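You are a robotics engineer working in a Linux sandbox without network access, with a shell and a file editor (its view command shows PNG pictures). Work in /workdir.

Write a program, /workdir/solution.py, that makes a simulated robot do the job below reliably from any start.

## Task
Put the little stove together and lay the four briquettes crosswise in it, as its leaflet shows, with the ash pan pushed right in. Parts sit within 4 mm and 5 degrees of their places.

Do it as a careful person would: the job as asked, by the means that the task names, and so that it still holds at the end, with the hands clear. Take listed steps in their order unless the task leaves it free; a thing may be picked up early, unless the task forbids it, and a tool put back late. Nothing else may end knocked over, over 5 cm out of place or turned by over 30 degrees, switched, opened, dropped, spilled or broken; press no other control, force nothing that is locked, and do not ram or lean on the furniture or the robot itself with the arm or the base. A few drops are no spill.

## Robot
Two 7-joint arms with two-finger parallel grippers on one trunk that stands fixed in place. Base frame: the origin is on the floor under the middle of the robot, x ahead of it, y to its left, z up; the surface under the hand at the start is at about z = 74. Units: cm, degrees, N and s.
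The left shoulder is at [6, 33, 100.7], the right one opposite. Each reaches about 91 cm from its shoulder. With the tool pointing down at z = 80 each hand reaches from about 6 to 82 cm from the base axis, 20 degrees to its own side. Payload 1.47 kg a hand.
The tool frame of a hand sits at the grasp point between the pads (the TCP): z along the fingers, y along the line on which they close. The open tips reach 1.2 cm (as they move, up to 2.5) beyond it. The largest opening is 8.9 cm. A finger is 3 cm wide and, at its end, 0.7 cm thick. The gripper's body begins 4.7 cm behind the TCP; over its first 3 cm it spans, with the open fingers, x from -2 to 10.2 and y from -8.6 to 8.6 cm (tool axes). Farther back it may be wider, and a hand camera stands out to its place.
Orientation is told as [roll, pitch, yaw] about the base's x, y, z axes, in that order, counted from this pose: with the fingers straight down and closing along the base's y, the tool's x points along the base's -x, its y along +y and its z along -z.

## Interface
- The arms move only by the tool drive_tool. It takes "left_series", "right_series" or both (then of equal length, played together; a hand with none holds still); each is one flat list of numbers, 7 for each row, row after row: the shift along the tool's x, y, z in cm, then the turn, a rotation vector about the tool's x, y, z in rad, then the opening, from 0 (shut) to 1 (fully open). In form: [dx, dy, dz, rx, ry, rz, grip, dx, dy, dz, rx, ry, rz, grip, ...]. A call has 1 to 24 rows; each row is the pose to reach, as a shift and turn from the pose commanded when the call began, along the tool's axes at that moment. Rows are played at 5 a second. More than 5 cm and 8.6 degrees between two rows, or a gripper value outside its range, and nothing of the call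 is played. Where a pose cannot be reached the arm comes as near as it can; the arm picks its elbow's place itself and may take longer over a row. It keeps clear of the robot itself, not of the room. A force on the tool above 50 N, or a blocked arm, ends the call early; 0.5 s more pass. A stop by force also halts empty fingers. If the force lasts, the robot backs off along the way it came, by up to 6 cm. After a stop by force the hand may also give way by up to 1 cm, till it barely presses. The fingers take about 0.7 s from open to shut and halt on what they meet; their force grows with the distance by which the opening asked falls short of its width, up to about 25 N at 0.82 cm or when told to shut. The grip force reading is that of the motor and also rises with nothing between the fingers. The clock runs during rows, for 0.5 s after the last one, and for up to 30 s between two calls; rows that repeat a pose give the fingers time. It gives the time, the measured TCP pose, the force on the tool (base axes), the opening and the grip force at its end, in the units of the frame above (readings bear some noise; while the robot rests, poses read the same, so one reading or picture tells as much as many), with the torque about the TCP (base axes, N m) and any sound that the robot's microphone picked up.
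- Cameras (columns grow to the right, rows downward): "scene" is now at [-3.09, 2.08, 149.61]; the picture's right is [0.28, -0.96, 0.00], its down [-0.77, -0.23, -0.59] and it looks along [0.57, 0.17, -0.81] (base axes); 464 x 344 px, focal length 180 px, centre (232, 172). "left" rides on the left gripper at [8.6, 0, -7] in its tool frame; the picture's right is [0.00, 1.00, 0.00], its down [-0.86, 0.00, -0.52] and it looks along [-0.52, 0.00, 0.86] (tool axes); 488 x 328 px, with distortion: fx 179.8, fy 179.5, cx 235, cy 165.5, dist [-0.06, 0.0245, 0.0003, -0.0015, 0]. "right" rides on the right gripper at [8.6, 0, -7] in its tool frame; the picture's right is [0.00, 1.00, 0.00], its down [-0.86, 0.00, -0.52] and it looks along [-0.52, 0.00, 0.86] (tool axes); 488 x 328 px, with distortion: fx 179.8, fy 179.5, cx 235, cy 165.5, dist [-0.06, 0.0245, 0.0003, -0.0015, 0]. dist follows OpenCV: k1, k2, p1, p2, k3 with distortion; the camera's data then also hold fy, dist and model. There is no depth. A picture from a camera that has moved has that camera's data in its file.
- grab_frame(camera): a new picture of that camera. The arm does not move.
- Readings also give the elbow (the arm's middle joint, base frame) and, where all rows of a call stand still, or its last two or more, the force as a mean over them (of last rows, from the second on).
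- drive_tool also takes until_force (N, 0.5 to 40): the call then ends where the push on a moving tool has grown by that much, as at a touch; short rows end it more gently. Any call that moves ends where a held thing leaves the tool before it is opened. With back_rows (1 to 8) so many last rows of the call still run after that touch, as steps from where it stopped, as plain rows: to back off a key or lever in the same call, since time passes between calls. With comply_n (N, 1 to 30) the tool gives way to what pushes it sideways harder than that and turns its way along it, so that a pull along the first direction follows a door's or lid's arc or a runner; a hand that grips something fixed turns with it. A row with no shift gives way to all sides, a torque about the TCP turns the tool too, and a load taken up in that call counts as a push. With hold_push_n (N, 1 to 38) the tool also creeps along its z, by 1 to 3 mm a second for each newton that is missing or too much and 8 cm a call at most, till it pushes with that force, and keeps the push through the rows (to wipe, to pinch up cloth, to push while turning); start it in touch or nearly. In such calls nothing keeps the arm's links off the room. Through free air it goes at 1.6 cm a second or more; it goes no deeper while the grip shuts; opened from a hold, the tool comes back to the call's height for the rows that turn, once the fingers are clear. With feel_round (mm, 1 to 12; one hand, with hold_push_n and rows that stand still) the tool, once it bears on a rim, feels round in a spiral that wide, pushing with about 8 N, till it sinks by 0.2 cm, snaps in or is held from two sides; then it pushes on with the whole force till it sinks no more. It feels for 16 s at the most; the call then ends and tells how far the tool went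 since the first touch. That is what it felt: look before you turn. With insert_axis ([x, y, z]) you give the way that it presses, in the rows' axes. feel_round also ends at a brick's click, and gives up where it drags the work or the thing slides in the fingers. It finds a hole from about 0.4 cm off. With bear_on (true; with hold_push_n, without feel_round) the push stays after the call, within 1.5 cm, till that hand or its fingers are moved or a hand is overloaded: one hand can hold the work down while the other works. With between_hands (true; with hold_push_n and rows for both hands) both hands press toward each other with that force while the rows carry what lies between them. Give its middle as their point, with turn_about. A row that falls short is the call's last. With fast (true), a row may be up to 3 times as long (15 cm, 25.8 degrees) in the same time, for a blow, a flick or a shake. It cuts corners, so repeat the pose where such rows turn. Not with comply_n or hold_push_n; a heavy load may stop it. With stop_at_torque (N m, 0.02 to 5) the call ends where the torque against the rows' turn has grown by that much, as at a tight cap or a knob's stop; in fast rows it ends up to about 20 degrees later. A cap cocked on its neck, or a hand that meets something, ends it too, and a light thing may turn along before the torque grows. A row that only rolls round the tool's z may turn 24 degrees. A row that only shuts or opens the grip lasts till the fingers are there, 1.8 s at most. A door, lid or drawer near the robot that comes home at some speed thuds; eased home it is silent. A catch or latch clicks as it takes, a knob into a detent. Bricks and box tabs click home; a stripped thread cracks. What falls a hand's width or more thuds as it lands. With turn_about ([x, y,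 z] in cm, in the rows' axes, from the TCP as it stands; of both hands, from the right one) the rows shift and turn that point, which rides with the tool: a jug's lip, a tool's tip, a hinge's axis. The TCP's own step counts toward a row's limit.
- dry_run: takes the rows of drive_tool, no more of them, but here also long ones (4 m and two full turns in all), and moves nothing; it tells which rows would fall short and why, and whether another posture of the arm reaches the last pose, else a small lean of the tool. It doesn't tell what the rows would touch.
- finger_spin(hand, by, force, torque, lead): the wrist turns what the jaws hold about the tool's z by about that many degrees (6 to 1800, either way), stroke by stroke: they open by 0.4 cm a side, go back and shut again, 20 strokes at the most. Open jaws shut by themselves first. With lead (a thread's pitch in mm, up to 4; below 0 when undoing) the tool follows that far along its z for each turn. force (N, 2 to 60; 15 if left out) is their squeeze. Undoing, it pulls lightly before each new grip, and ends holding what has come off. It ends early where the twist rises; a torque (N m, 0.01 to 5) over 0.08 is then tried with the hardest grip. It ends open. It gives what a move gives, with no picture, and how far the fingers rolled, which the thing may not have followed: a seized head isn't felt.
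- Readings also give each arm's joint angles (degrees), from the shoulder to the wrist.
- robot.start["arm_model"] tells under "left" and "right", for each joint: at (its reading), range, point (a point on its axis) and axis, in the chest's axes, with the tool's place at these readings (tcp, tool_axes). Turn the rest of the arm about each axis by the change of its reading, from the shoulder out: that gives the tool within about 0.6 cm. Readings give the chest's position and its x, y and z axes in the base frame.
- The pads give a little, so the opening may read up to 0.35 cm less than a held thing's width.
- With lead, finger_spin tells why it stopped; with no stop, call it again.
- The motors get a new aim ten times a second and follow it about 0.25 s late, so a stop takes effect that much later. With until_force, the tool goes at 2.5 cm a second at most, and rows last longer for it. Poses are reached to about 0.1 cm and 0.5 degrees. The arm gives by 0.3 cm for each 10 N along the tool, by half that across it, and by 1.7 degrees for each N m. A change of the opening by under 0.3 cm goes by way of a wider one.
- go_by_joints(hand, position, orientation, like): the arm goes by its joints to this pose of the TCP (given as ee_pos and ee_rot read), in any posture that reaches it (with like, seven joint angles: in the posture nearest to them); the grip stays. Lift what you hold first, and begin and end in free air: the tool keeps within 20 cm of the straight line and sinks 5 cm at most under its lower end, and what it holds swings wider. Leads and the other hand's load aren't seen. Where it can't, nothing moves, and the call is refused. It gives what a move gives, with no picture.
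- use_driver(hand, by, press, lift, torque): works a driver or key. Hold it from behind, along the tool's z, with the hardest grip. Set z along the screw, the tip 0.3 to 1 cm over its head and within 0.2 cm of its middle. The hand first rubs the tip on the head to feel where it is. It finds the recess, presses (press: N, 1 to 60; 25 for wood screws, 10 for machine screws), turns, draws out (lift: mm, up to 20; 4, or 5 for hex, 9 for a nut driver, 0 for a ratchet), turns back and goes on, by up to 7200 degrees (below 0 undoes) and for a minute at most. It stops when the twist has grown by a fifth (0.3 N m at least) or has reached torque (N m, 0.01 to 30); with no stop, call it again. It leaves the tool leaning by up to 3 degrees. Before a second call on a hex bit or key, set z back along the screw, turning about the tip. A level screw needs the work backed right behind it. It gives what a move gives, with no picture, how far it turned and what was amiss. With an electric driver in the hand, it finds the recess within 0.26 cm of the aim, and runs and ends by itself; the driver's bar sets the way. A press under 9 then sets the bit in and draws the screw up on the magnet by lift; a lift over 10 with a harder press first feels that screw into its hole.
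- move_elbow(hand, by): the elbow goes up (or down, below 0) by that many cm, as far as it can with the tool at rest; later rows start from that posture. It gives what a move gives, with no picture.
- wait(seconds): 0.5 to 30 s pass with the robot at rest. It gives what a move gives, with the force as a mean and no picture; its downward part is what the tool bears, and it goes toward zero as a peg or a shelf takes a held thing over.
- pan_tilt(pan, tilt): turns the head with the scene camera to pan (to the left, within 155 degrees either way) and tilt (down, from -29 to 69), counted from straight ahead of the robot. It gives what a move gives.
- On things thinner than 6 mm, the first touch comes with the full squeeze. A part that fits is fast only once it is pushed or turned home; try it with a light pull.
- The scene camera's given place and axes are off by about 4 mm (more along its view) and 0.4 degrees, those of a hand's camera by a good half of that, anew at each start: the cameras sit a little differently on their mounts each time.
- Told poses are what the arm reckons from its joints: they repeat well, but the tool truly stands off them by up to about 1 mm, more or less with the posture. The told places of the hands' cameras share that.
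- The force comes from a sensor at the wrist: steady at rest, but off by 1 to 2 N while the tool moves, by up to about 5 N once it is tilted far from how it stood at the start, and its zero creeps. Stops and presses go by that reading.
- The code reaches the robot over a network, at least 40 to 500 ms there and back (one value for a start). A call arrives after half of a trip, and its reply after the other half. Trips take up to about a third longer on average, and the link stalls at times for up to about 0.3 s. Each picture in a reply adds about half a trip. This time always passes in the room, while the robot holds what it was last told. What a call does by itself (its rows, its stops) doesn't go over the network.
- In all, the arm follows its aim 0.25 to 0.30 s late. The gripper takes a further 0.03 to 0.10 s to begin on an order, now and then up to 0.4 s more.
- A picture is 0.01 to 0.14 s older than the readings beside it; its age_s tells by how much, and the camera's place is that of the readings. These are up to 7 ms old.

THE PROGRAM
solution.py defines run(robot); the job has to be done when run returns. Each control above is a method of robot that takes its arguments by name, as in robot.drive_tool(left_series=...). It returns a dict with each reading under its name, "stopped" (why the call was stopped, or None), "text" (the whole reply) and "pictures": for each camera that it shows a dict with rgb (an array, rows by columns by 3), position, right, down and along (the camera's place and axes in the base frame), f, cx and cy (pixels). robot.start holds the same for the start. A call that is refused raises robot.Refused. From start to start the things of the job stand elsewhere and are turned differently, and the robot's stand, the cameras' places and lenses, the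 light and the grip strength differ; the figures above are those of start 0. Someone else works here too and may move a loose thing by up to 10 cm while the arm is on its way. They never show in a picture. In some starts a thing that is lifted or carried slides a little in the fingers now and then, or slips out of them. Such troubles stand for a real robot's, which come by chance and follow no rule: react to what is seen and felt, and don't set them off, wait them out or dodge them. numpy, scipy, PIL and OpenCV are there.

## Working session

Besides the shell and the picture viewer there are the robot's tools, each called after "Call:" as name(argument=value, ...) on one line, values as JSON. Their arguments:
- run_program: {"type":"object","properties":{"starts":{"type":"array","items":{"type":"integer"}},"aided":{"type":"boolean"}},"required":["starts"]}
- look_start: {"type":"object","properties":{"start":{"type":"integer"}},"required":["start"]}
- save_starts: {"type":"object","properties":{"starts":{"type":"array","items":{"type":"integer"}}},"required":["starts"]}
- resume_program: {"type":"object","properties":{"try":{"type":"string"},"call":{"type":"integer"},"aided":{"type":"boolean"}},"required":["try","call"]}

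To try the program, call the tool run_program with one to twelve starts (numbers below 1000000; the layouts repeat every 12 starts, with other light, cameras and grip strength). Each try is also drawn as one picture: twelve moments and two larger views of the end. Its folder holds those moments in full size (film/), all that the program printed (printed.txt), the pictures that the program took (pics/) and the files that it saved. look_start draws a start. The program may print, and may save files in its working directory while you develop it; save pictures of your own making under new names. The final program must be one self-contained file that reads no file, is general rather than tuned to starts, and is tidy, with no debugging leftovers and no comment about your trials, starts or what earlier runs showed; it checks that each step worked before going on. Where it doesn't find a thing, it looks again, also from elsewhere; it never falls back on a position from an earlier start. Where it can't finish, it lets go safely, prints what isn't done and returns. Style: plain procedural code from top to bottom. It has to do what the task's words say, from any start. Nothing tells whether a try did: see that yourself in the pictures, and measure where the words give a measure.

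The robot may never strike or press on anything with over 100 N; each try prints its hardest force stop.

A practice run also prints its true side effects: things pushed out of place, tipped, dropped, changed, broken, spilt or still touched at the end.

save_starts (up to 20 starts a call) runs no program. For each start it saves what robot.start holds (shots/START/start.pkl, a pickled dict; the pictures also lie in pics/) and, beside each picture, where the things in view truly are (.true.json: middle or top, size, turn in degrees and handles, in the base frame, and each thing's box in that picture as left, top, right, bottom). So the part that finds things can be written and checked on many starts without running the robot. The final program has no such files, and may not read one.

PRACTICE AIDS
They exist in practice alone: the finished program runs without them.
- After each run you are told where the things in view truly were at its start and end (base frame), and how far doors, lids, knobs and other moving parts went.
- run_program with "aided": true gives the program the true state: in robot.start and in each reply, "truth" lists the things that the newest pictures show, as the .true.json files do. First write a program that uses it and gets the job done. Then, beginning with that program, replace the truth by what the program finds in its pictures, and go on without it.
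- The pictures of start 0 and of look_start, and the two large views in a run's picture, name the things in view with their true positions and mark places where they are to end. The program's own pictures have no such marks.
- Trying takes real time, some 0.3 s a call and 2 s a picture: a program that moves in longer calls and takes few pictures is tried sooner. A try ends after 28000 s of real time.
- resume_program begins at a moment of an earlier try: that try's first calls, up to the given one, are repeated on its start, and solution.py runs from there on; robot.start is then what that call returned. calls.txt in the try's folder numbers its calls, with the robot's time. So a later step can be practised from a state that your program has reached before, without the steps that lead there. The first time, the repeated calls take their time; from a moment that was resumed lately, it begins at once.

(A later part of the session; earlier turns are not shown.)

```bash
cd /workdir; ls; wc -l src/*.py; grep PRINT runs/017_start27/log.txt | head -60
```

```text
build.sh
chk.py
crop.py
dev.py
drops.py
drops_show.py
ed.py
exp1.py
exp2.py
exp3.py
exp4.py
exp5.py
exp6.py
explib.py
fitdev.py
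hooks.py
lg.sh
ln.sh
mont.py
o1.txt
o2.txt
ov.py
pics
q1.pkl
runs
shots
show.py
solution.py
src
start0
t1.py
t10.py
t11.py
t12.py
t13.py
t14.py
t15.py
t16.py
t17.py
t18.py
t19.py
t2.py
t20.py
t21.py
t22.py
t23.py
t24.py
t25.py
t3.py
t4.py
t5.py
t6.py
t7.py
t8.py
t9.py
tools.py
variants.py
   67 src/a_head.py
  124 src/b_models.py
  504 src/c_vision.py
  113 src/d_motion.py
  234 src/e_plan.py
  523 src/f_job.py
 1565 total
 439.2 PRINT Looking again, as the briquette does not sit right.
 529.0 PRINT Looking again, as the briquette is not where it was.
 621.1 PRINT Looking again, as the briquette is not where it was.
 716.5 PRINT Looking again, as the briquette is not where it was.
 815.3 PRINT Looking again, as the briquette is not where it was.
 914.6 PRINT Looking again, as the briquette is not where it was.
1021.5 PRINT Looking again, as the fingers missed the briquette.
1121.5 PRINT Looking again, as the fingers missed the briquette.
1224.6 PRINT Looking again, as the fingers missed the briquette.
1330.9 PRINT Looking again, as the fingers missed the briquette.
1426.8 PRINT Looking again, as the briquette is not where it was.
1532.1 PRINT Looking again, as the fingers missed the briquette.
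1631.5 PRINT Looking again, as the fingers missed the briquette.
1749.1 PRINT Looking again, as the briquette does not sit right.
1755.8 PRINT Not in place: briquette, briquette, briquette, narrow tile, narrow tile, wide tile, wide tile, pot rest, pot rest
```

```bash
cd /workdir; cat src/f_job.py
```

```text
# ---------------------------------------------------------------- getting about

def go(hand, *poses, **options):
    """A move that nothing should stop."""
    stopped = move(hand, *poses, **options)
    if stopped:
        raise Trouble(f"the {hand} hand was stopped: {stopped}")


def aloft(hand, T):
    """The pose, raised until hand and load pass over everything."""
    points = skin(hand_boxes(4.0), 9)
    if hand in state["held"]:
        part = state["held"][hand]
        points = np.concatenate([points, placed(inv(part["grip"]), skin(SHAPES[part["kind"]], 20))])
    for _ in range(3):
        T = raised(T, max(TABLE + OVERHEAD - placed(in_reach(hand, T), points)[:, 2].min(), 0))
    return in_reach(hand, T)


def rise(hand):
    now = state["aim"][hand]
    top = aloft(hand, now)
    steps = [in_reach(hand, raised(now, height)) for height in np.arange(3, top[2, 3] - now[2, 3] - 1, 3)]
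    if top[2, 3] > now[2, 3] + 0.5:
        go(hand, *steps, top, step=3.2)


def park(hand):
    """Takes a hand out of the other's way, and its arm back to the elbow-up posture."""
    if hand not in state["parked"]:
        spot, yaw = [36, 55 * SIDE[hand], 106], wrap(180 + 36 * SIDE[hand])
        rise(hand)
        if hand in state["used"]:
            go(hand, flat(*spot, yaw) @ DOWN, step=4.6)
        call("go_by_joints", hand=hand, position=spot, orientation=[0, 0, yaw], like=[-36, -20, 0, 120, 0, 80, 0])
        state["aim"][hand] = flat(*spot, yaw) @ DOWN
        note_tool(hand, read_tool(hand), 0)
        state["parked"].add(hand)


def travel(hand, T, width=None):
    """Brings the tool over the pose, clear of all that stands on the bench."""
    park(HANDS[1 - HANDS.index(hand)])
    state["parked"].discard(hand)
    state["used"].add(hand)
    rise(hand)
    go(hand, aloft(hand, T), step=3.2 if hand in state["held"] else 4.6, width=width)


def look_at(hand, point, distance, roll, pitch=20):
    T = flat(0, 0, 0, bearing(hand, point) + 180 + roll) @ pose(turn=(0, pitch, 0)) @ DOWN
    T[:3, 3] = point - placed(T, CAMERA[:3, 3] + distance * np.array([-0.34, 0, 0.94]))
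    travel(hand, T, None if hand in state["held"] else FULL_OPENING)
    return look(hand)


# ---------------------------------------------------------------- looking round

# Spots on the bench to look at, for the left hand, and the wrist's roll: a first round and a second.
ROUNDS = [[(42, 22, -60), (68, 31, 0), (62, 6, 60)], [(40, 4, 30), (50, 42, 50), (70, 16, -50)]]


def free_hand_first():
    return sorted(HANDS, key=lambda hand: hand in state["parked"])


def look_at_frame(hand):
    return [look_at(hand, placed(frame_pose(), (0, 0, 6)), 24, roll, pitch)
            for roll, pitch in ((-115, 10), (-60, -10), (0, 15), (60, -10), (115, 10))]


def nearer_hand():
    return min(HANDS, key=lambda hand: norm(frame_pose()[:3, 3] - SHOULDER[hand]) + 8 * (hand in state["parked"]))


def calibrate(views):
    """Measures how the cameras sit on their mounts, from close looks at the frame from all sides."""
    for hand in free_hand_first():
        views = views + look_at_frame(hand)
    for _ in range(2):
        set_frame(fit_frame(frame_pose(), views, on_table(0.2, 1), True)[0])


def survey(closely=False):
    """Finds the frame and the loose parts; with closely it also checks what is in the stove."""
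    views, close, found = [], [], False
    state["lost"] = former = [p for p in parts if not p["built"]] + state["lost"]
    for spots in ROUNDS:
        for hand in free_hand_first():
            own = [look_at(hand, np.array([x, SIDE[hand] * y + 3, TABLE]), 36, SIDE[hand] * roll)
                   for x, y, roll in spots]
            if hand not in state["wood"]:
                learn_wood(hand, own)
            views += own
        first = not parts
        parts[:] = [p for p in parts if p["built"]]
        map_bench(views)
        found = find_frame(views)
        if not found:
            continue
        if first:
            calibrate(views)
        elif closely and not close:
            close = look_at_frame(nearer_hand())
            measure_frame(close)
        for part in still_lost([p for p in former if in_stove(p)]):
            find_again(part, close)
        find_on_bench(views)
        for search in (find_again, find_fallen):
            for part in still_lost(former):
                search(part, views + close)
        map_clutter(views)
        if not missing_kinds():
            break
    if not found:
        raise Trouble("the frame is not in sight")
    state["lost"] = list(still_lost(former))
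    if close:
        check_stove(close)


def measure_frame(views):
    F, share = fit_frame(frame_pose(), views, np.array([0.3, 0.3, 0.08, 0.15, 0.15, 1.5]))
    if share < 0.45:
        raise Trouble("the frame is not where it was")
    set_frame(F)


def measure_loose(part, views):
    """Measures a part that lies loose; the last picture alone has to bear it out."""
    T, share = fit(part["kind"], part["pose"], views, on_table(0.4, 3), things(part))
    if min(share, fit(part["kind"], T, views[-1:], on_table(0.03, 0.2), things(part))[1]) < 0.45:
        raise Trouble(f"the {part['kind']} is not where it was")
    part["pose"] = T


def corners(kind):
    return skin(SHAPES[kind], 30)


def apart(kind, A, B):
    """How far a part's corners are apart in two poses."""
    return norm(placed(A, corners(kind)) - placed(B, corners(kind)), axis=1).max()


def measure_held(hand, view, swung=False):
    """Measures how the part sits in the fingers, in which it may have slid or swung."""
    part, tool = state["held"][hand], tool_pose(hand)
    kind, others, start = part["kind"], things(part), tool @ inv(part["taken"])
    if kind == "briquette":
        dark = [(bounds(p["kind"]), p["pose"]) for p in parts if p is not part and LOOKS[p["kind"]][0] == "dark"]
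        view = {**view, "clear": view["clear"] * uncovered(view, dark)}
    T, share = fit(kind, start, [view], np.array([0.25, 0.06, 0.25, 0.5, 0.5, 0.5]), others, about=tool)
    if kind != "briquette" and (swung or share < 0.65 or kind == "pan"):
        wide = fit(kind, start, [view], np.array([0.6, 0.08, 0.6, 0.7, 4, 0.7]), others, about=tool)
        if wide[1] > share + (0 if swung else 0.05):
            T, share = wide
        if share < 0.45:
            raise Trouble(f"the {kind} sits askew in the fingers")
    if apart(kind, T, start) > 0.5:
        part["taken"] = inv(T) @ tool
    part.update(pose=T, grip=inv(T) @ tool)


def off_place(part, step):
    """By how many cm and degrees a part is off a place."""
    middle = pose(bounds(part["kind"])[0].mean(0))
    return min((gap(part["pose"] @ middle, frame_pose() @ PLACES[step][1] @ flat(0, 0, 0, flip) @ middle)
                for flip in flips(part["kind"])), key=lambda off: off[1])


def measure_placed(part, views):
    """Measures a part that has been let go in the stove. Returns whether the pictures bear it out."""
    spread = np.array([0.01, 0.25, 0.03, 0.1, 0.3, 1] if part["kind"] == "briquette" else [0.3, 0.3, 0.2, 1, 1, 2])
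    T, share = fit(part["kind"], part["pose"], views, spread, things(part))
    if share > 0.4:
        part["pose"] = T
    return share > 0.4


def check_stove(views):
    """Counts as loose again what has left its place, and then also the rests that lie over it."""
    built = [(p, LAYERS[p["step"]]) for p in parts[1:] if p["built"]]
    layers = {layer for _, layer in built}
    covered = 5 in layers or any(astray(p) for p in parts)
    for part, layer in built:
        if not part["built"] or layer in (1, 2) and layer + 1 in layers:
            continue
        seen = measure_placed(part, views)
        distance, angle = off_place(part, part["step"])
        if distance > 0.45 or angle > 5 or not (seen or covered and layer < 5):
            for loose in [part] + [p for p, above in built if above == 5 and 0 < layer < 5]:
                loose.update(built=False, step=None)


# ---------------------------------------------------------------- taking and putting

# Heights over its place at which a part is lined up, how closely, and how far it then has to drop freely
LEVELS = {"grate": ((9.9, 0.1, 8.7), (1.2, 0.08, 0.8)), "briquette": ((1.2, 0.12, 0.1),), "pot rest": ((2.1, 0.08, 1.4),),
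          "narrow tile": ((9.2, 0.07, 1.8),), "wide tile": ((9.2, 0.07, 1.8),)}
NUDGES = [(0, 0), (0, 0), (0.12, 0), (-0.12, 0), (0, 0.12), (0, -0.12), (0.25, 0), (-0.25, 0)]


def release(hand, width):
    state["held"].pop(hand, None)
    for play in (0.35, 0.7):
        set_grip(hand, width + play)
    go(hand, backed_off(state["aim"][hand], 4.5), step=1.5)


def way_out(part):
    """The level shift that frees a part to be lifted: out of the frame's mouth, or from under the shelf."""
    body = placed(part["pose"], corners(part["kind"]))
    x, y, z = placed(inv(frame_pose()), body).T
    if part["kind"] == "pan" and abs(x).max() < 9 and y.max() < 7 and z.max() < 5:
        return -frame_pose()[:3, 1] * max(y.max() + 9, 0)
    return np.array([-1, 0, 0]) * max(body[:, 0].max() + 0.8 - SHELF_EDGE, 0) * (body[:, 2].max() < TABLE + 4.2)


def take(part, hand, pick, grip):
    kind = part["kind"]
    _, width, wide, _, _ = GRIPS[kind]
    travel(hand, backed_off(part["pose"] @ pick, 4.5), wide)
    views = [look(hand)]
    measure_loose(part, views)
    go(hand, backed_off(part["pose"] @ pick, 4.5), step=3, until_force=8)
    measure_loose(part, views + [look(hand)])
    if move(hand, backed_off(part["pose"] @ pick, 3.5), part["pose"] @ pick, step=1, until_force=6):
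        if gap(tool_pose(hand), part["pose"] @ pick)[0] > 0.45:
            raise Trouble(f"the fingers met something on their way to the {kind}")
        go(hand, raised(state["aim"][hand], 0.1))
    set_grip(hand, 0)
    view, tool = look(hand), tool_pose(hand)
    off = inv(part["pose"] @ pick) @ tool
    grip = grip @ pose(off[:3, 3] * (1, 0, 1), turn_of(off) * (0, 1, 0))
    share = fit(kind, tool @ inv(grip), [view], np.array([0.1, 0.1, 0.1, 1, 0.5, 1]), things(part), about=tool)[1]
    if abs(opening(hand) - width) > 0.45 or share < 0.4:
        release(hand, max(opening(hand), width))
        raise Trouble(f"the fingers missed the {kind}")
    out = way_out(part)
    part.update(grip=grip, taken=grip, home=None if astray(part) else pose(out) @ part["pose"])
    state["held"][hand] = part
    go(hand, *[pose(shift) @ state["aim"][hand] for shift in (0.4 * UP, out + 0.4 * UP, out + 3 * UP)], step=1)


def misfit(part, goal):
    """How far the part's lower corners are from where they would be at the goal, seen from above."""
    foot = corners(part["kind"])
    foot = foot[foot[:, 2] < 1.2]
    return abs(placed(inv(goal) @ part["pose"], foot) - foot)[:, :2].max()


def line_up(hand, seat, closely, swung=False):
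    """Brings the held part to a pose in the frame, measuring both in the same picture."""
    part = state["held"][hand]
    for _ in range(4):
        go(hand, frame_pose() @ seat @ part["grip"], step=1, until_force=6)
        view = look(hand)
        measure_held(hand, view, swung)
        measure_frame([view])
        if misfit(part, frame_pose() @ seat) < closely:
            break


def sink(hand, goal, force):
    """Lowers the held part straight to the goal's height, or until it bears. Returns the height left."""
    part = state["held"][hand]
    move(hand, raised(state["aim"][hand], goal[2, 3] - part["pose"][2, 3]), step=0.3, until_force=force)
    return part["pose"][2, 3] - goal[2, 3]


def has_swung(hand):
    """Whether the held part has caught at one end and swung round in the fingers."""
    part = state["held"][hand]
    view = look(hand)
    T, share = fit(part["kind"], part["pose"], [view], np.array([0.1, 0.08, 0.1, 0.7, 6, 0.7]), things(part),
                   about=tool_pose(hand) @ pose((0, 0, 1.7)))
    return gap(T, part["pose"])[1] > 3


def lower_in(hand, seat):
    part = state["held"][hand]
    kind = part["kind"]
    travel(hand, frame_pose() @ seat @ part["grip"])
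    view = look(hand)
    measure_held(hand, view)
    measure_frame([view])
    for height, closely, drop in LEVELS[kind]:
        for attempt, nudge in enumerate(NUDGES):
            line_up(hand, seat @ pose((*nudge, height)), closely, attempt > 0)
            over = state["aim"][hand]
            if sink(hand, frame_pose() @ raised(seat, height - drop), 3) < 0.25 and not ("tile" in kind and has_swung(hand)):
                break
            go(hand, over, step=1)
        else:
            raise Trouble(f"the {kind} catches on its way down")
    if sink(hand, frame_pose() @ raised(seat, -0.4), 3 if kind == "briquette" else 7) > 1.3:
        raise Trouble(f"the {kind} does not go down into its place")


def slide_in(hand, seat):
    part = state["held"][hand]

    def before(distance, aside, height):
        return frame_pose() @ seat @ pose((-distance, aside, height)) @ part["grip"]

    travel(hand, before(PAN_RUN, 0, 0))
    for height in (3, 0.4):
        measure_held(hand, look(hand))
        go(hand, before(PAN_RUN, 0, height), step=1, until_force=6)
    for attempt, aside in enumerate((0, 0, 0.2, -0.2, 0.4, -0.4)):
        measure_held(hand, look(hand), attempt > 0)
        go(hand, before(PAN_RUN, aside, 0.4), step=1)
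        move(hand, before(3, aside, 0.4), step=0.5, until_force=4)
        if gap(part["pose"], frame_pose() @ seat)[0] < 9:
            break
        go(hand, before(PAN_RUN, aside, 0.4), step=1)
    else:
        raise Trouble("the pan catches at the frame's mouth")
    line_up(hand, seat @ pose((-3, 0, 0.3)), 0.2)
    for force in (3, 5):
        move(hand, before(-0.3, 0, 0.1), step=0.2, until_force=force)
        if (inv(frame_pose() @ seat) @ part["pose"])[0, 3] > -0.15:
            break


def push_pan(pan):
    """Pushes the pan right in, with shut fingers against the end of its handle. Returns whether a hand got at it."""
    home, options = frame_pose() @ PLACES[0][1], []
    start = pose((min((inv(home) @ pan["pose"])[0, 3], 0) - 1.5, 0, 0))
    for hand, yaw, lean in itertools.product(HANDS, (90, 270), range(-10, 30, 5)):
        press = pose((-6.1, 0, 1.5), (0, -lean, 0)) @ flat(0, 0, 0, yaw) @ DOWN @ pose((0, 0, -tip_reach(0)))
        tools = [raised(home @ start @ press, 8), home @ start @ press, home @ press]
        cost = max(strain(hand, T) + crowding(T, 0, things(pan)) for T in tools)
        options.append((cost + abs(lean) / 5 + 3 * (hand in state["parked"]), hand, press))
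    cost, hand, press = min(options, key=lambda option: option[0])
    if cost >= TOUCH:
        return False
    travel(hand, home @ start @ press, 0)
    measure_frame([look(hand)])
    home = frame_pose() @ PLACES[0][1]
    go(hand, raised(home @ start @ press, 3), home @ start @ press, step=1.5, until_force=6)
    move(hand, home @ pose((1, 0, 0)) @ press, step=0.2, until_force=3.5)
    reached = (inv(home) @ tool_pose(hand) @ inv(press))[0, 3]
    go(hand, home @ start @ press, raised(home @ start @ press, 5), step=1.5)
    if reached > 0.6:
        raise Trouble("the fingers missed the pan's handle")
    pan["pose"] = home @ pose((min(reached, 0), 0, 0))
    return True


def put_down(hand, spot):
    part = state["held"][hand]
    spot = spot @ flat(0, 0, 0, best_goal(hand, part, part["grip"], spot, False)[1])
    travel(hand, spot @ part["grip"])
    go(hand, raised(spot, 3) @ part["grip"], step=2, until_force=8)
    sink(hand, raised(spot, -0.5), 3)
    release(hand, GRIPS[part["kind"]][1])


def let_go():
    """Puts what a hand still holds back where it came from, or on a free spot."""
    for hand, part in list(state["held"].items()):
        go(hand, pose(way_out(part)) @ state["aim"][hand], step=1)
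        spots = free_spots(part) if part["home"] is None else [part["home"]]
        spot = next((T for T in spots if best_goal(hand, part, part["grip"], T, False)[0] < TOUCH), part["home"])
        if spot is None:
            raise Trouble(f"there is no room to put the {part['kind']} down")
        put_down(hand, spot)


def set_aside(part, spots):
    """Moves a part to the first of the spots to which a hand can bring it."""
    for spot in spots[::1 + len(spots) // 12]:
        cost, *grasp = best_grasp(part, spot, False)
        if cost < FAR:
            take(part, *grasp)
            return put_down(grasp[0], spot)
    raise Trouble(f"no hand can move the {part['kind']}")


def in_stove(part):
    x, y, _ = placed(inv(frame_pose()) @ part["pose"], skin(SHAPES[part["kind"]], 2)).T
    return bool(((abs(x) < 8) & (abs(y) < 7.2)).any())


def astray(part):
    """Whether a loose part lies in the stove, or on something else than the bench or the rack."""
    return not part["built"] and (in_stove(part) or part["pose"][2, 3] > TABLE + 1.3 or part["pose"][2, 2] < 0.995)


def build_in(step):
    """Fetches a part for this step, puts it in its place, and looks whether it sits right."""
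    kind, seat = PLACES[step]
    loose = [p for p in parts if p["kind"] == kind and not p["built"]]
    if not loose:
        raise Trouble(f"no {kind} is in sight")
    options = [(best_grasp(part, frame_pose() @ seat, True), part) for part in list(filter(astray, loose)) or loose]
    (cost, *grasp), part = min(options, key=lambda option: option[0][0])
    if cost >= FAR:
        return set_aside(part, [T for T in free_spots(part) if abs(T[1, 3]) < 12 and T[0, 3] < 60])
    hand = grasp[0]
    take(part, *grasp)
    seat = seat @ flat(0, 0, 0, best_goal(hand, part, part["grip"], frame_pose() @ seat, True)[1])
    (slide_in if kind == "pan" else lower_in)(hand, seat)
    release(hand, GRIPS[kind][1])
    part["pose"] = frame_pose() @ seat
    view = look(hand)
    measure_frame([view])
    if not (measure_placed(part, [view]) and count_in(part, step)):
        raise Trouble(f"the {kind} does not sit right")


def count_in(part, step):
    """Counts the part as built in if it lies in this place."""
    distance, angle = off_place(part, step)
    if part["kind"] == PLACES[step][0] and distance < (0.3 if part["kind"] == "briquette" else 0.36) and angle < 3.5:
        part.update(built=True, step=step)
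    return part["built"]


# ---------------------------------------------------------------- moving the frame

POST_WIDTH = 2.6


def pull_frame(post, pull):
    """Takes the frame by a post and draws it over the bench."""
    position, heading = level(frame_pose())
    path = [lifted(*drawn(position, heading, post, pull * s)) for s in np.linspace(0.001, 1, 9)]
    corner, options = np.sign([post.real, post.imag, 1]), []
    for hand, yaw, lean in itertools.product(HANDS, (0, 90, 180, 270), (0, -8, 8)):
        site = corner * ((7.3, 5.7, 9.0) if yaw % 180 else (6.5, 6.5, 9.0))
        grip = pose(site, (0, 0, yaw)) @ pose(turn=(0, lean, 0)) @ DOWN @ pose((0, 0, -tip_reach(POST_WIDTH)))
        askew = abs(np.sin(np.angle(heading * 1j / pull) + np.radians(yaw)))
        cost = max(strain(hand, raised(F @ grip, 4)) for F in path) + 3 * askew + abs(lean) / 2
        options.append((cost + crowding(path[0] @ grip, 5.0, things()), hand, grip))
    cost, hand, grip = min(options, key=lambda option: option[0])
    if cost >= TOUCH:
        raise Trouble("no hand can take hold of the frame")
    travel(hand, frame_pose() @ grip, 5.0)
    measure_frame([look(hand)])
    go(hand, raised(frame_pose() @ grip, 5), frame_pose() @ grip, step=1, until_force=6)
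    set_grip(hand, 0)
    if abs(opening(hand) - POST_WIDTH) > 0.5:
        release(hand, 4.3)
        raise Trouble("the fingers missed the frame")
    position, heading = level(frame_pose())
    path = [lifted(*drawn(position, heading, post, pull * s)) @ grip for s in np.linspace(0, 1, int(abs(pull)) + 2)[1:]]
    move(hand, *path, step=1.3)
    set_frame(lifted(*level(tool_pose(hand) @ inv(grip))))
    state["shaken"] = True
    release(hand, 4.3)


def make_room(step):
    """Sees to it that the hands reach the places to come, and that the pan has a free run."""
    needed = PLACES[step:] if step else PLACES[:1]
    for _ in range(6):
        position, heading = level(frame_pose())
        if beyond_reach(position, heading, needed) < 1 and (step or not in_pans_way(obstacle_map()[0], position, heading)):
            return
        pulls, blockers = plan_frame(needed, PLACES[step:])
        if blockers:
            set_aside(blockers[0], free_spots(blockers[0], pulls))
        elif pulls:
            pull_frame(*pulls[0])
        else:
            return
        survey()


# ---------------------------------------------------------------- the job

def work_on(step):
    """Does the next thing toward a step. Parts that have gone astray are dealt with first, from the top down."""
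    kind = PLACES[step][0]
    strays = sorted(filter(astray, parts), key=lambda p: (p["kind"] != "pan") * placed(p["pose"], core(p["kind"]))[:, 2].mean())
    if strays and any(count_in(strays[0], other) for other in open_steps() if LAYERS[other] == LAYERS[step]):
        return
    if strays and (strays[-1]["kind"] != kind or len(strays) > 1):
        set_aside(strays[-1], free_spots(strays[-1]))
        return survey(closely=True)
    if strays and kind == "pan" and off_place(strays[0], 0)[0] < 8 and push_pan(strays[0]) and count_in(strays[0], 0):
        return
    if not strays and step < 2 and len(open_steps()) == len(PLACES) - step:
        make_room(step)
        if step == 1 and state.pop("shaken", False):
            push_pan(next(p for p in parts if p["step"] == 0))
    build_in(step)


def run(robot):
    state.update(robot=robot, reading=robot.start, grip={hand: 1.0 for hand in HANDS}, held={}, parked=set(), used=set(),
                 mount={hand: np.eye(4) for hand in HANDS}, wood={}, rack=[], lost=[])
    state["tool"] = {hand: read_tool(hand) for hand in HANDS}
    state["aim"] = dict(state["tool"])
    parts.clear()
    for attempt in range(14):
        try:
            let_go()
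            for hand in HANDS:
                park(hand)
            survey(closely=attempt > 0)
            for _ in range(3 * len(PLACES)):
                if open_steps():
                    work_on(open_steps()[0])
            check_stove(look_at_frame(nearer_hand()))
            if not open_steps():
                break
        except Trouble as trouble:
            print(f"Looking again, as {trouble}.")
    try:
        let_go()
        for hand in HANDS:
            park(hand)
    except Trouble as trouble:
        print(f"The hands are not clear: {trouble}.")
    left = [PLACES[step][0] for step in open_steps()]
    print("Not in place: " + ", ".join(left) if left else "The stove is together.")
```

```bash
cd /workdir; cat src/a_head.py src/b_models.py src/d_motion.py
```

```text
"""Puts the test stove together as its leaflet shows.

Every part is found in the hand cameras' pictures by its colour and outline, and measured by
fitting a model of its edges. The fits are tight, so each part is measured again in the hand,
together with the frame, just before it goes in. Units: cm, degrees and N.
"""
import functools
import itertools

import cv2
import numpy as np
from numpy.linalg import inv, norm
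from scipy.spatial.transform import Rotation

HANDS = ("left", "right")
UP = np.array([0.0, 0.0, 1.0])
TABLE = 74.0   # height of the bench

state = {}   # robot, its last reading, grip orders, camera mounts, table height and colour
parts = []   # the frame, then each other part: kind, pose, and whether it is built in


class Trouble(Exception):
    """A step did not work."""


# ---------------------------------------------------------------- poses

def pose(shift=(0, 0, 0), turn=(0, 0, 0)):
    """A 4 x 4 pose from a shift and a rotation vector in degrees."""
    T = np.eye(4)
    T[:3, :3] = Rotation.from_rotvec(np.array(turn, float), degrees=True).as_matrix()
    T[:3, 3] = shift
    return T


def flat(x, y, z, yaw):
    return pose((x, y, z), (0, 0, yaw))


def placed(T, points):
    return np.asarray(points, float) @ T[:3, :3].T + T[:3, 3]


def turn_of(T):
    return Rotation.from_matrix(T[:3, :3]).as_rotvec(degrees=True)


def yaw_of(T):
    return np.degrees(np.arctan2(T[1, 0], T[0, 0]))


def wrap(angle):
    return (angle + 180) % 360 - 180


def unit(v):
    return v / np.maximum(norm(v, axis=-1, keepdims=True), 1e-9)


def gap(A, B):
    """Distance and angle between two poses."""
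    return norm(A[:3, 3] - B[:3, 3]), norm(turn_of(inv(A) @ B))


DOWN = pose(turn=(0, 180, 0))   # the tool with its fingers straight down



# ---------------------------------------------------------------- shapes of the parts and the hand

def box(xs, ys, zs, mirror=""):
    """A box as its two corners, and its mirror images across the named axes."""
    return [np.sort([[a * xs[0], b * ys[0], zs[0]], [a * xs[1], b * ys[1], zs[1]]], axis=0)
            for a in (1, -1)[:1 + ("x" in mirror)] for b in (1, -1)[:1 + ("y" in mirror)]]


# Each shape stands on z = 0, and the fingers close on it along its y. The frame's front is its -y.
SHAPES = {kind: np.array(boxes) for kind, boxes in {
    "frame": box((-8.6, 8.6), (-7.8, 7.8), (0, 0.5)) + box((-6.15, 6.15), (-11.3, -7.8), (0, 0.5))
    + box((7, 8.6), (-7.8, 7.8), (0, 4.9), "x") + box((5.8, 7), (-7.8, 7.8), (0, 4.3), "x")
    + box((-7, 7), (6.1, 7.8), (0, 4.9)) + box((-7, 7), (-7.8, -6.1), (3.9, 4.9))
    + box((6.9, 8.6), (6.1, 7.8), (4.3, 13.55), "xy") + box((6.02, 6.9), (5.22, 6.1), (4.3, 13.55), "xy")
    + box((8.34, 8.6), (5.03, 6.1), (4.9, 13.55), "xy") + box((5.83, 6.9), (7.54, 7.8), (4.9, 13.55), "xy"),
    "pan": box((0, 12.92), (-5.6, 5.6), (0, 0.2)) + box((0, 12.92), (5.4, 5.6), (0, 2.55), "y")
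    + box((12.72, 12.92), (-5.6, 5.6), (0, 2.55)) + box((-0.27, 0), (-6.2, 6.2), (0, 3.63))
    + box((-4.71, 0), (-0.75, 0.75), (0.67, 2.64)),
    "grate": box((-6.85, 6.85), (-0.78, 0.78), (0, 0.6)) + box((-6.85, 6.85), (3.85, 5.05), (0, 0.6), "y")
    + box((5.82, 6.85), (-4, 4), (0, 0.6), "x")
    + sum((box((1.553 * i - 0.39, 1.553 * i + 0.39), (-4, 4), (0, 0.6)) for i in range(-3, 4)), [])
    + box((-2.96, 2.96), (-0.35, 0.35), (0, 1.68)) + box((-4.47, 4.47), (4.33, 4.77), (0, 1), "y"),
    "briquette": box((-4.8, 4.8), (-1.6, 1.6), (1.1, 2.4)) + box((-4.8, 4.8), (-0.65, 0.65), (0.15, 3.35))
    + box((-4.8, 4.8), (-1.22, 1.22), (0.53, 2.97)),
    "narrow tile": box((-6, 6), (-0.6, 0.6), (0, 8.5)),
    "wide tile": box((-6.8, 6.8), (-0.6, 0.6), (0, 8.5)),
    "pot rest": box((-8.3, 8.3), (-0.9, 0.9), (0, 0.96)) + box((3.1, 3.7), (0.9, 4.96), (0, 0.96), "x")
    + box((3.1, 3.7), (1.27, 4.96), (0, 1.96), "x"),
}.items()}
PINS = np.array(box((7.35, 8.15), (6.6, 7.4), (13.55, 15.1), "xy"))
RACK_SLOT = np.array(box((-5, 5), (0.7, 1.6), (-0.8, 1.8), "y") + box((-5, 5), (-1.6, 1.6), (-0.8, -0.1)))
BRIQUETTE_SKIN = np.array([[end * (4.3 + 0.7 * np.sin(a)), r * np.cos(b), 1.75 + r * np.sin(b)]
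                           for end in (1, -1) for a in np.radians([0, 22, 45, 68, 90])
                           for r in [1.05 + 0.7 * np.cos(a)] for b in np.radians(np.arange(0, 360, 15))])

# The leaflet's steps: each part and its place in the frame.
PLACES = [("pan", flat(0, -7.8, 0.5, 90)), ("grate", flat(0, 0, 4.3, 0)),
          ("briquette", flat(0, 2.68, 4.9, 0)), ("briquette", flat(0, -2.68, 4.9, 0)),
          ("briquette", flat(2.68, 0, 8.4, 90)), ("briquette", flat(-2.68, 0, 8.4, 90)),
          ("narrow tile", flat(7.62, 0, 4.9, 90)), ("narrow tile", flat(-7.62, 0, 4.9, 90)),
          ("wide tile", flat(0, 6.82, 4.9, 0)), ("wide tile", flat(0, -6.82, 4.9, 0)),
          ("pot rest", flat(7.75, 0, 13.55, 90)), ("pot rest", flat(-7.75, 0, 13.55, -90))]
LAYERS = [0, 1, 2, 2, 3, 3, 4, 4, 4, 4, 5, 5]   # from the grate up, each layer covers those before it

# The shelf that overhangs the back of the bench, and the leaflets that lean on it
SHELF_EDGE = 79.5
SHELF = [(np.array(box((0, 14), (-70, 70), (4.2, 5.5))), pose((SHELF_EDGE, 0, TABLE))),
         (np.array(box((0, 4), (-70, 70), (0, 35))), pose((SHELF_EDGE, 0, TABLE + 5.5), (0, 32, 0)))]

FULL_OPENING = 8.89


def solid(kind):
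    return np.concatenate([SHAPES[kind], PINS]) if kind == "frame" else SHAPES[kind]


def bounds(kind):
    return np.array([[SHAPES[kind][:, 0].min(0), SHAPES[kind][:, 1].max(0)]])


def flips(kind):
    """The turns about the upright after which a part looks the same."""
    return (0,) if kind in ("frame", "pan", "pot rest") else (0, 180)


def tip_reach(width):
    """How far the fingertips reach beyond the grasp point; they swing on links."""
    return np.sqrt(5.5 ** 2 - (width / 2 - 0.9) ** 2) - 3.0


def hand_boxes(width):
    w, tip = width / 2, tip_reach(width)
    return np.array(box((-1.6, 1.6), (w, w + 0.75), (tip - 1, tip), "y")
                    + box((-1.6, 1.6), (w, w + 1.2), (tip - 4, tip - 1), "y")
                    + box((-1.6, 1.6), (w + 0.3, w + 2.5), (tip - 6, tip - 3.6), "y")
                    + box((-0.8, 0.8), (w + 1, w + 4), (tip - 7, tip - 5.2), "y")
                    + box((-0.8, 0.8), (1, w + 4.9), (tip - 9.5, tip - 6.2), "y")
                    + box((-2.3, 3.3), (-5.4, 5.4), (-10, -4.7)) + box((-3.9, 3.9), (-5.2, 5.2), (-20, -9))
                    + box((-5.7, -3), (-1.8, 1.8), (-12, -8.4)) + box((3.7, 8.7), (-1, 1), (-12.8, -9.3))
                    + box((8, 11.5), (-1.3, 1.3), (-9.8, -6.6)))


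def distance_to(boxes, points):
    """Distance of each point from the nearest box, below 0 inside it."""
    out = np.maximum(boxes[:, 0] - points[:, None], points[:, None] - boxes[:, 1])
    return (norm(np.maximum(out, 0), axis=2) + np.minimum(out.max(2), 0)).min(1)


def hides(boxes, eye, points):
    """Whether a box stands between the eye and each point."""
    ray = (eye - points)[:, None] + 1e-9
    a, b = (boxes[:, 0] + 0.004 - points[:, None]) / ray, (boxes[:, 1] - 0.004 - points[:, None]) / ray
    enters, leaves = np.minimum(a, b).max(2), np.maximum(a, b).min(2)
    return ((enters < leaves) & (leaves > 0) & (enters < 1)).any(1)


def skin(boxes, step):
    """Points on the outside of the boxes."""
    points = []
    for low, high in boxes:
        grid = np.array(list(itertools.product(
            *[np.linspace(a, b, int(np.ceil((b - a) / step)) + 1) for a, b in zip(low, high)])))
        points.append(grid[(np.isclose(grid, low) | np.isclose(grid, high)).any(1)])
    points = np.concatenate(points)
    return points[distance_to(boxes, points) > -0.01]


@functools.cache
def edges(kind):
    """Points along the edges of a shape, and the edge's direction at each."""
    boxes, points, directions = SHAPES[kind], [], []
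    for axis in range(3):
        along, u, v = np.roll(np.eye(3), -axis, axis=0)
        steps = np.arange((boxes @ along).min() + 0.151, (boxes @ along).max(), min(np.ptp(boxes @ along) / 8, 0.3))
        grid = np.array(list(itertools.product(steps, np.unique(boxes @ u), np.unique(boxes @ v)))) @ [along, u, v]
        for shift in (-0.14, 0.14):
            filled = sum(distance_to(boxes, grid + shift * along + 0.01 * (a * u + b * v)) < 0
                         for a in (1, -1) for b in (1, -1))
            grid = grid[filled % 2 == 1]
        points.append(grid)
        directions.append(np.tile(along, (len(grid), 1)))
    return np.concatenate(points), np.concatenate(directions)


# ---------------------------------------------------------------- arms

SHOULDER = {"left": np.array([6.0, 33.0, 100.7]), "right": np.array([6.0, -33.0, 100.7])}
SIDE = {"left": 1, "right": -1}


def call(control, **arguments):
    """Uses a control of the robot and keeps its reading."""
    try:
        state["reading"] = getattr(state["robot"], control)(**arguments)
    except state["robot"].Refused as refusal:
        raise Trouble(f"the robot refused a move: {refusal}") from None
    return state["reading"]


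def read_tool(hand):
    T = pose(state["reading"][hand + "_ee_pos"])
    T[:3, :3] = Rotation.from_euler("xyz", state["reading"][hand + "_ee_rot"], degrees=True).as_matrix()
    return T @ DOWN


def note_tool(hand, T, trust):
    """Notes where a tool is; a held part goes along.

    The arm rounds its aim, so the aim is tracked apart and follows a close reading only by trust.
    """
    aim = state["aim"][hand]
    distance, angle = gap(aim, T)
    trust = 1 if distance > 0.25 or angle > 0.8 else trust
    state["aim"][hand] = aim @ pose(trust * (inv(aim) @ T)[:3, 3], trust * turn_of(inv(aim) @ T))
    state["tool"][hand] = T
    if hand in state["held"]:
        state["held"][hand]["pose"] = T @ inv(state["held"][hand]["grip"])


def tool_pose(hand):
    return state["tool"][hand]


def opening(hand):
    return state["reading"][hand + "_opening"]


def bearing(hand, point):
    out = point - SHOULDER[hand]
    return np.degrees(np.arctan2(out[1], out[0]))


def lean_and_yaw(T):
    """Splits a tool's orientation into a yaw followed by a lean about a level axis."""
    axis = np.cross(-UP, T[:3, 2])
    lean = unit(axis) * np.degrees(np.arctan2(norm(axis), -T[2, 2]))
    return lean, yaw_of(pose(turn=-lean) @ T @ DOWN)


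def posture(hand, T):
    """With the elbow up: the cm that the arm could still stretch, and the roll of its last joint."""
    out = T[:3, 3] - 24.7 * T[:3, 2] - SHOULDER[hand]
    along = unit(out - T[:3, 2] * (out @ T[:3, 2]))
    return 64.9 - norm(out - 7.6 * along), np.degrees(np.arctan2(along @ T[:3, 1], along @ T[:3, 0]))


def in_reach(hand, T):
    """The pose, leant toward the shoulder as far as the arm needs it."""
    axis = unit(np.cross(T[:3, 3] - SHOULDER[hand], UP))
    for lean in range(0, 50, 2):
        leant = pose(T[:3, 3], lean * axis) @ pose(-T[:3, 3]) @ T
        if posture(hand, leant)[0] > 1.5:
            break
    return leant


def rows_between(hand, A, B, roll, step):
    """Poses from A to B; the tool turns the way round that the last joint allows."""
    (lean_a, yaw_a), (lean_b, yaw_b) = lean_and_yaw(A), lean_and_yaw(B)
    turn = wrap(yaw_b - yaw_a)
    roll += turn - bearing(hand, B[:3, 3]) + bearing(hand, A[:3, 3])
    extra = -360 * np.sign(roll) * (abs(roll) > 180 and abs(turn) > 15)
    degrees = abs(turn + extra) + norm(lean_b - lean_a)
    count = int(np.ceil(max(norm(B[:3, 3] - A[:3, 3]) / step, degrees / min(8.0, 2.5 * step + 1), 1)))
    rows = [pose(A[:3, 3] + s * (B[:3, 3] - A[:3, 3]), lean_a + s * (lean_b - lean_a))
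            @ flat(0, 0, 0, yaw_a + s * (turn + extra)) @ DOWN for s in np.arange(1, count + 1) / count]
    return rows, roll + extra


def move(hand, *poses, step=4.0, width=None, **options):
    """Drives the tool through the poses. Returns why it was stopped, or None."""
    if width is not None:
        state["grip"][hand] = float(np.clip(width / FULL_OPENING, 0, 1))
    rows, at = [], state["aim"][hand]
    roll = SIDE[hand] * state["reading"][hand + "_joint angles"][6]
    for T in poses:
        more, roll = rows_between(hand, at, T, roll, step)
        rows, at = rows + more, T
    for chunk in np.array_split(np.array(rows), int(np.ceil(len(rows) / 24))):
        series = [[*R[:3, 3], *np.radians(turn_of(R)), state["grip"][hand]] for R in inv(state["aim"][hand]) @ chunk]
        stopped = call("drive_tool", **{hand + "_series": np.ravel(series).tolist()}, **options)["stopped"]
        state["aim"][hand] = chunk[-1]
        note_tool(hand, read_tool(hand), 1 if stopped else 0.1)
        if hand in state["held"] and opening(hand) < GRIPS[state["held"][hand]["kind"]][1] - 0.45:
            lost = state["held"].pop(hand)
            set_grip(hand, GRIPS[lost["kind"]][2])
            raise Trouble(f"the {lost['kind']} slipped out of the fingers")
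        if stopped:
            return stopped
    return None


def set_grip(hand, width):
    state["grip"][hand] = float(np.clip(width / FULL_OPENING, 0, 1))
    call("drive_tool", **{hand + "_series": [0, 0, 0, 0, 0, 0, state["grip"][hand]] * 3})
```

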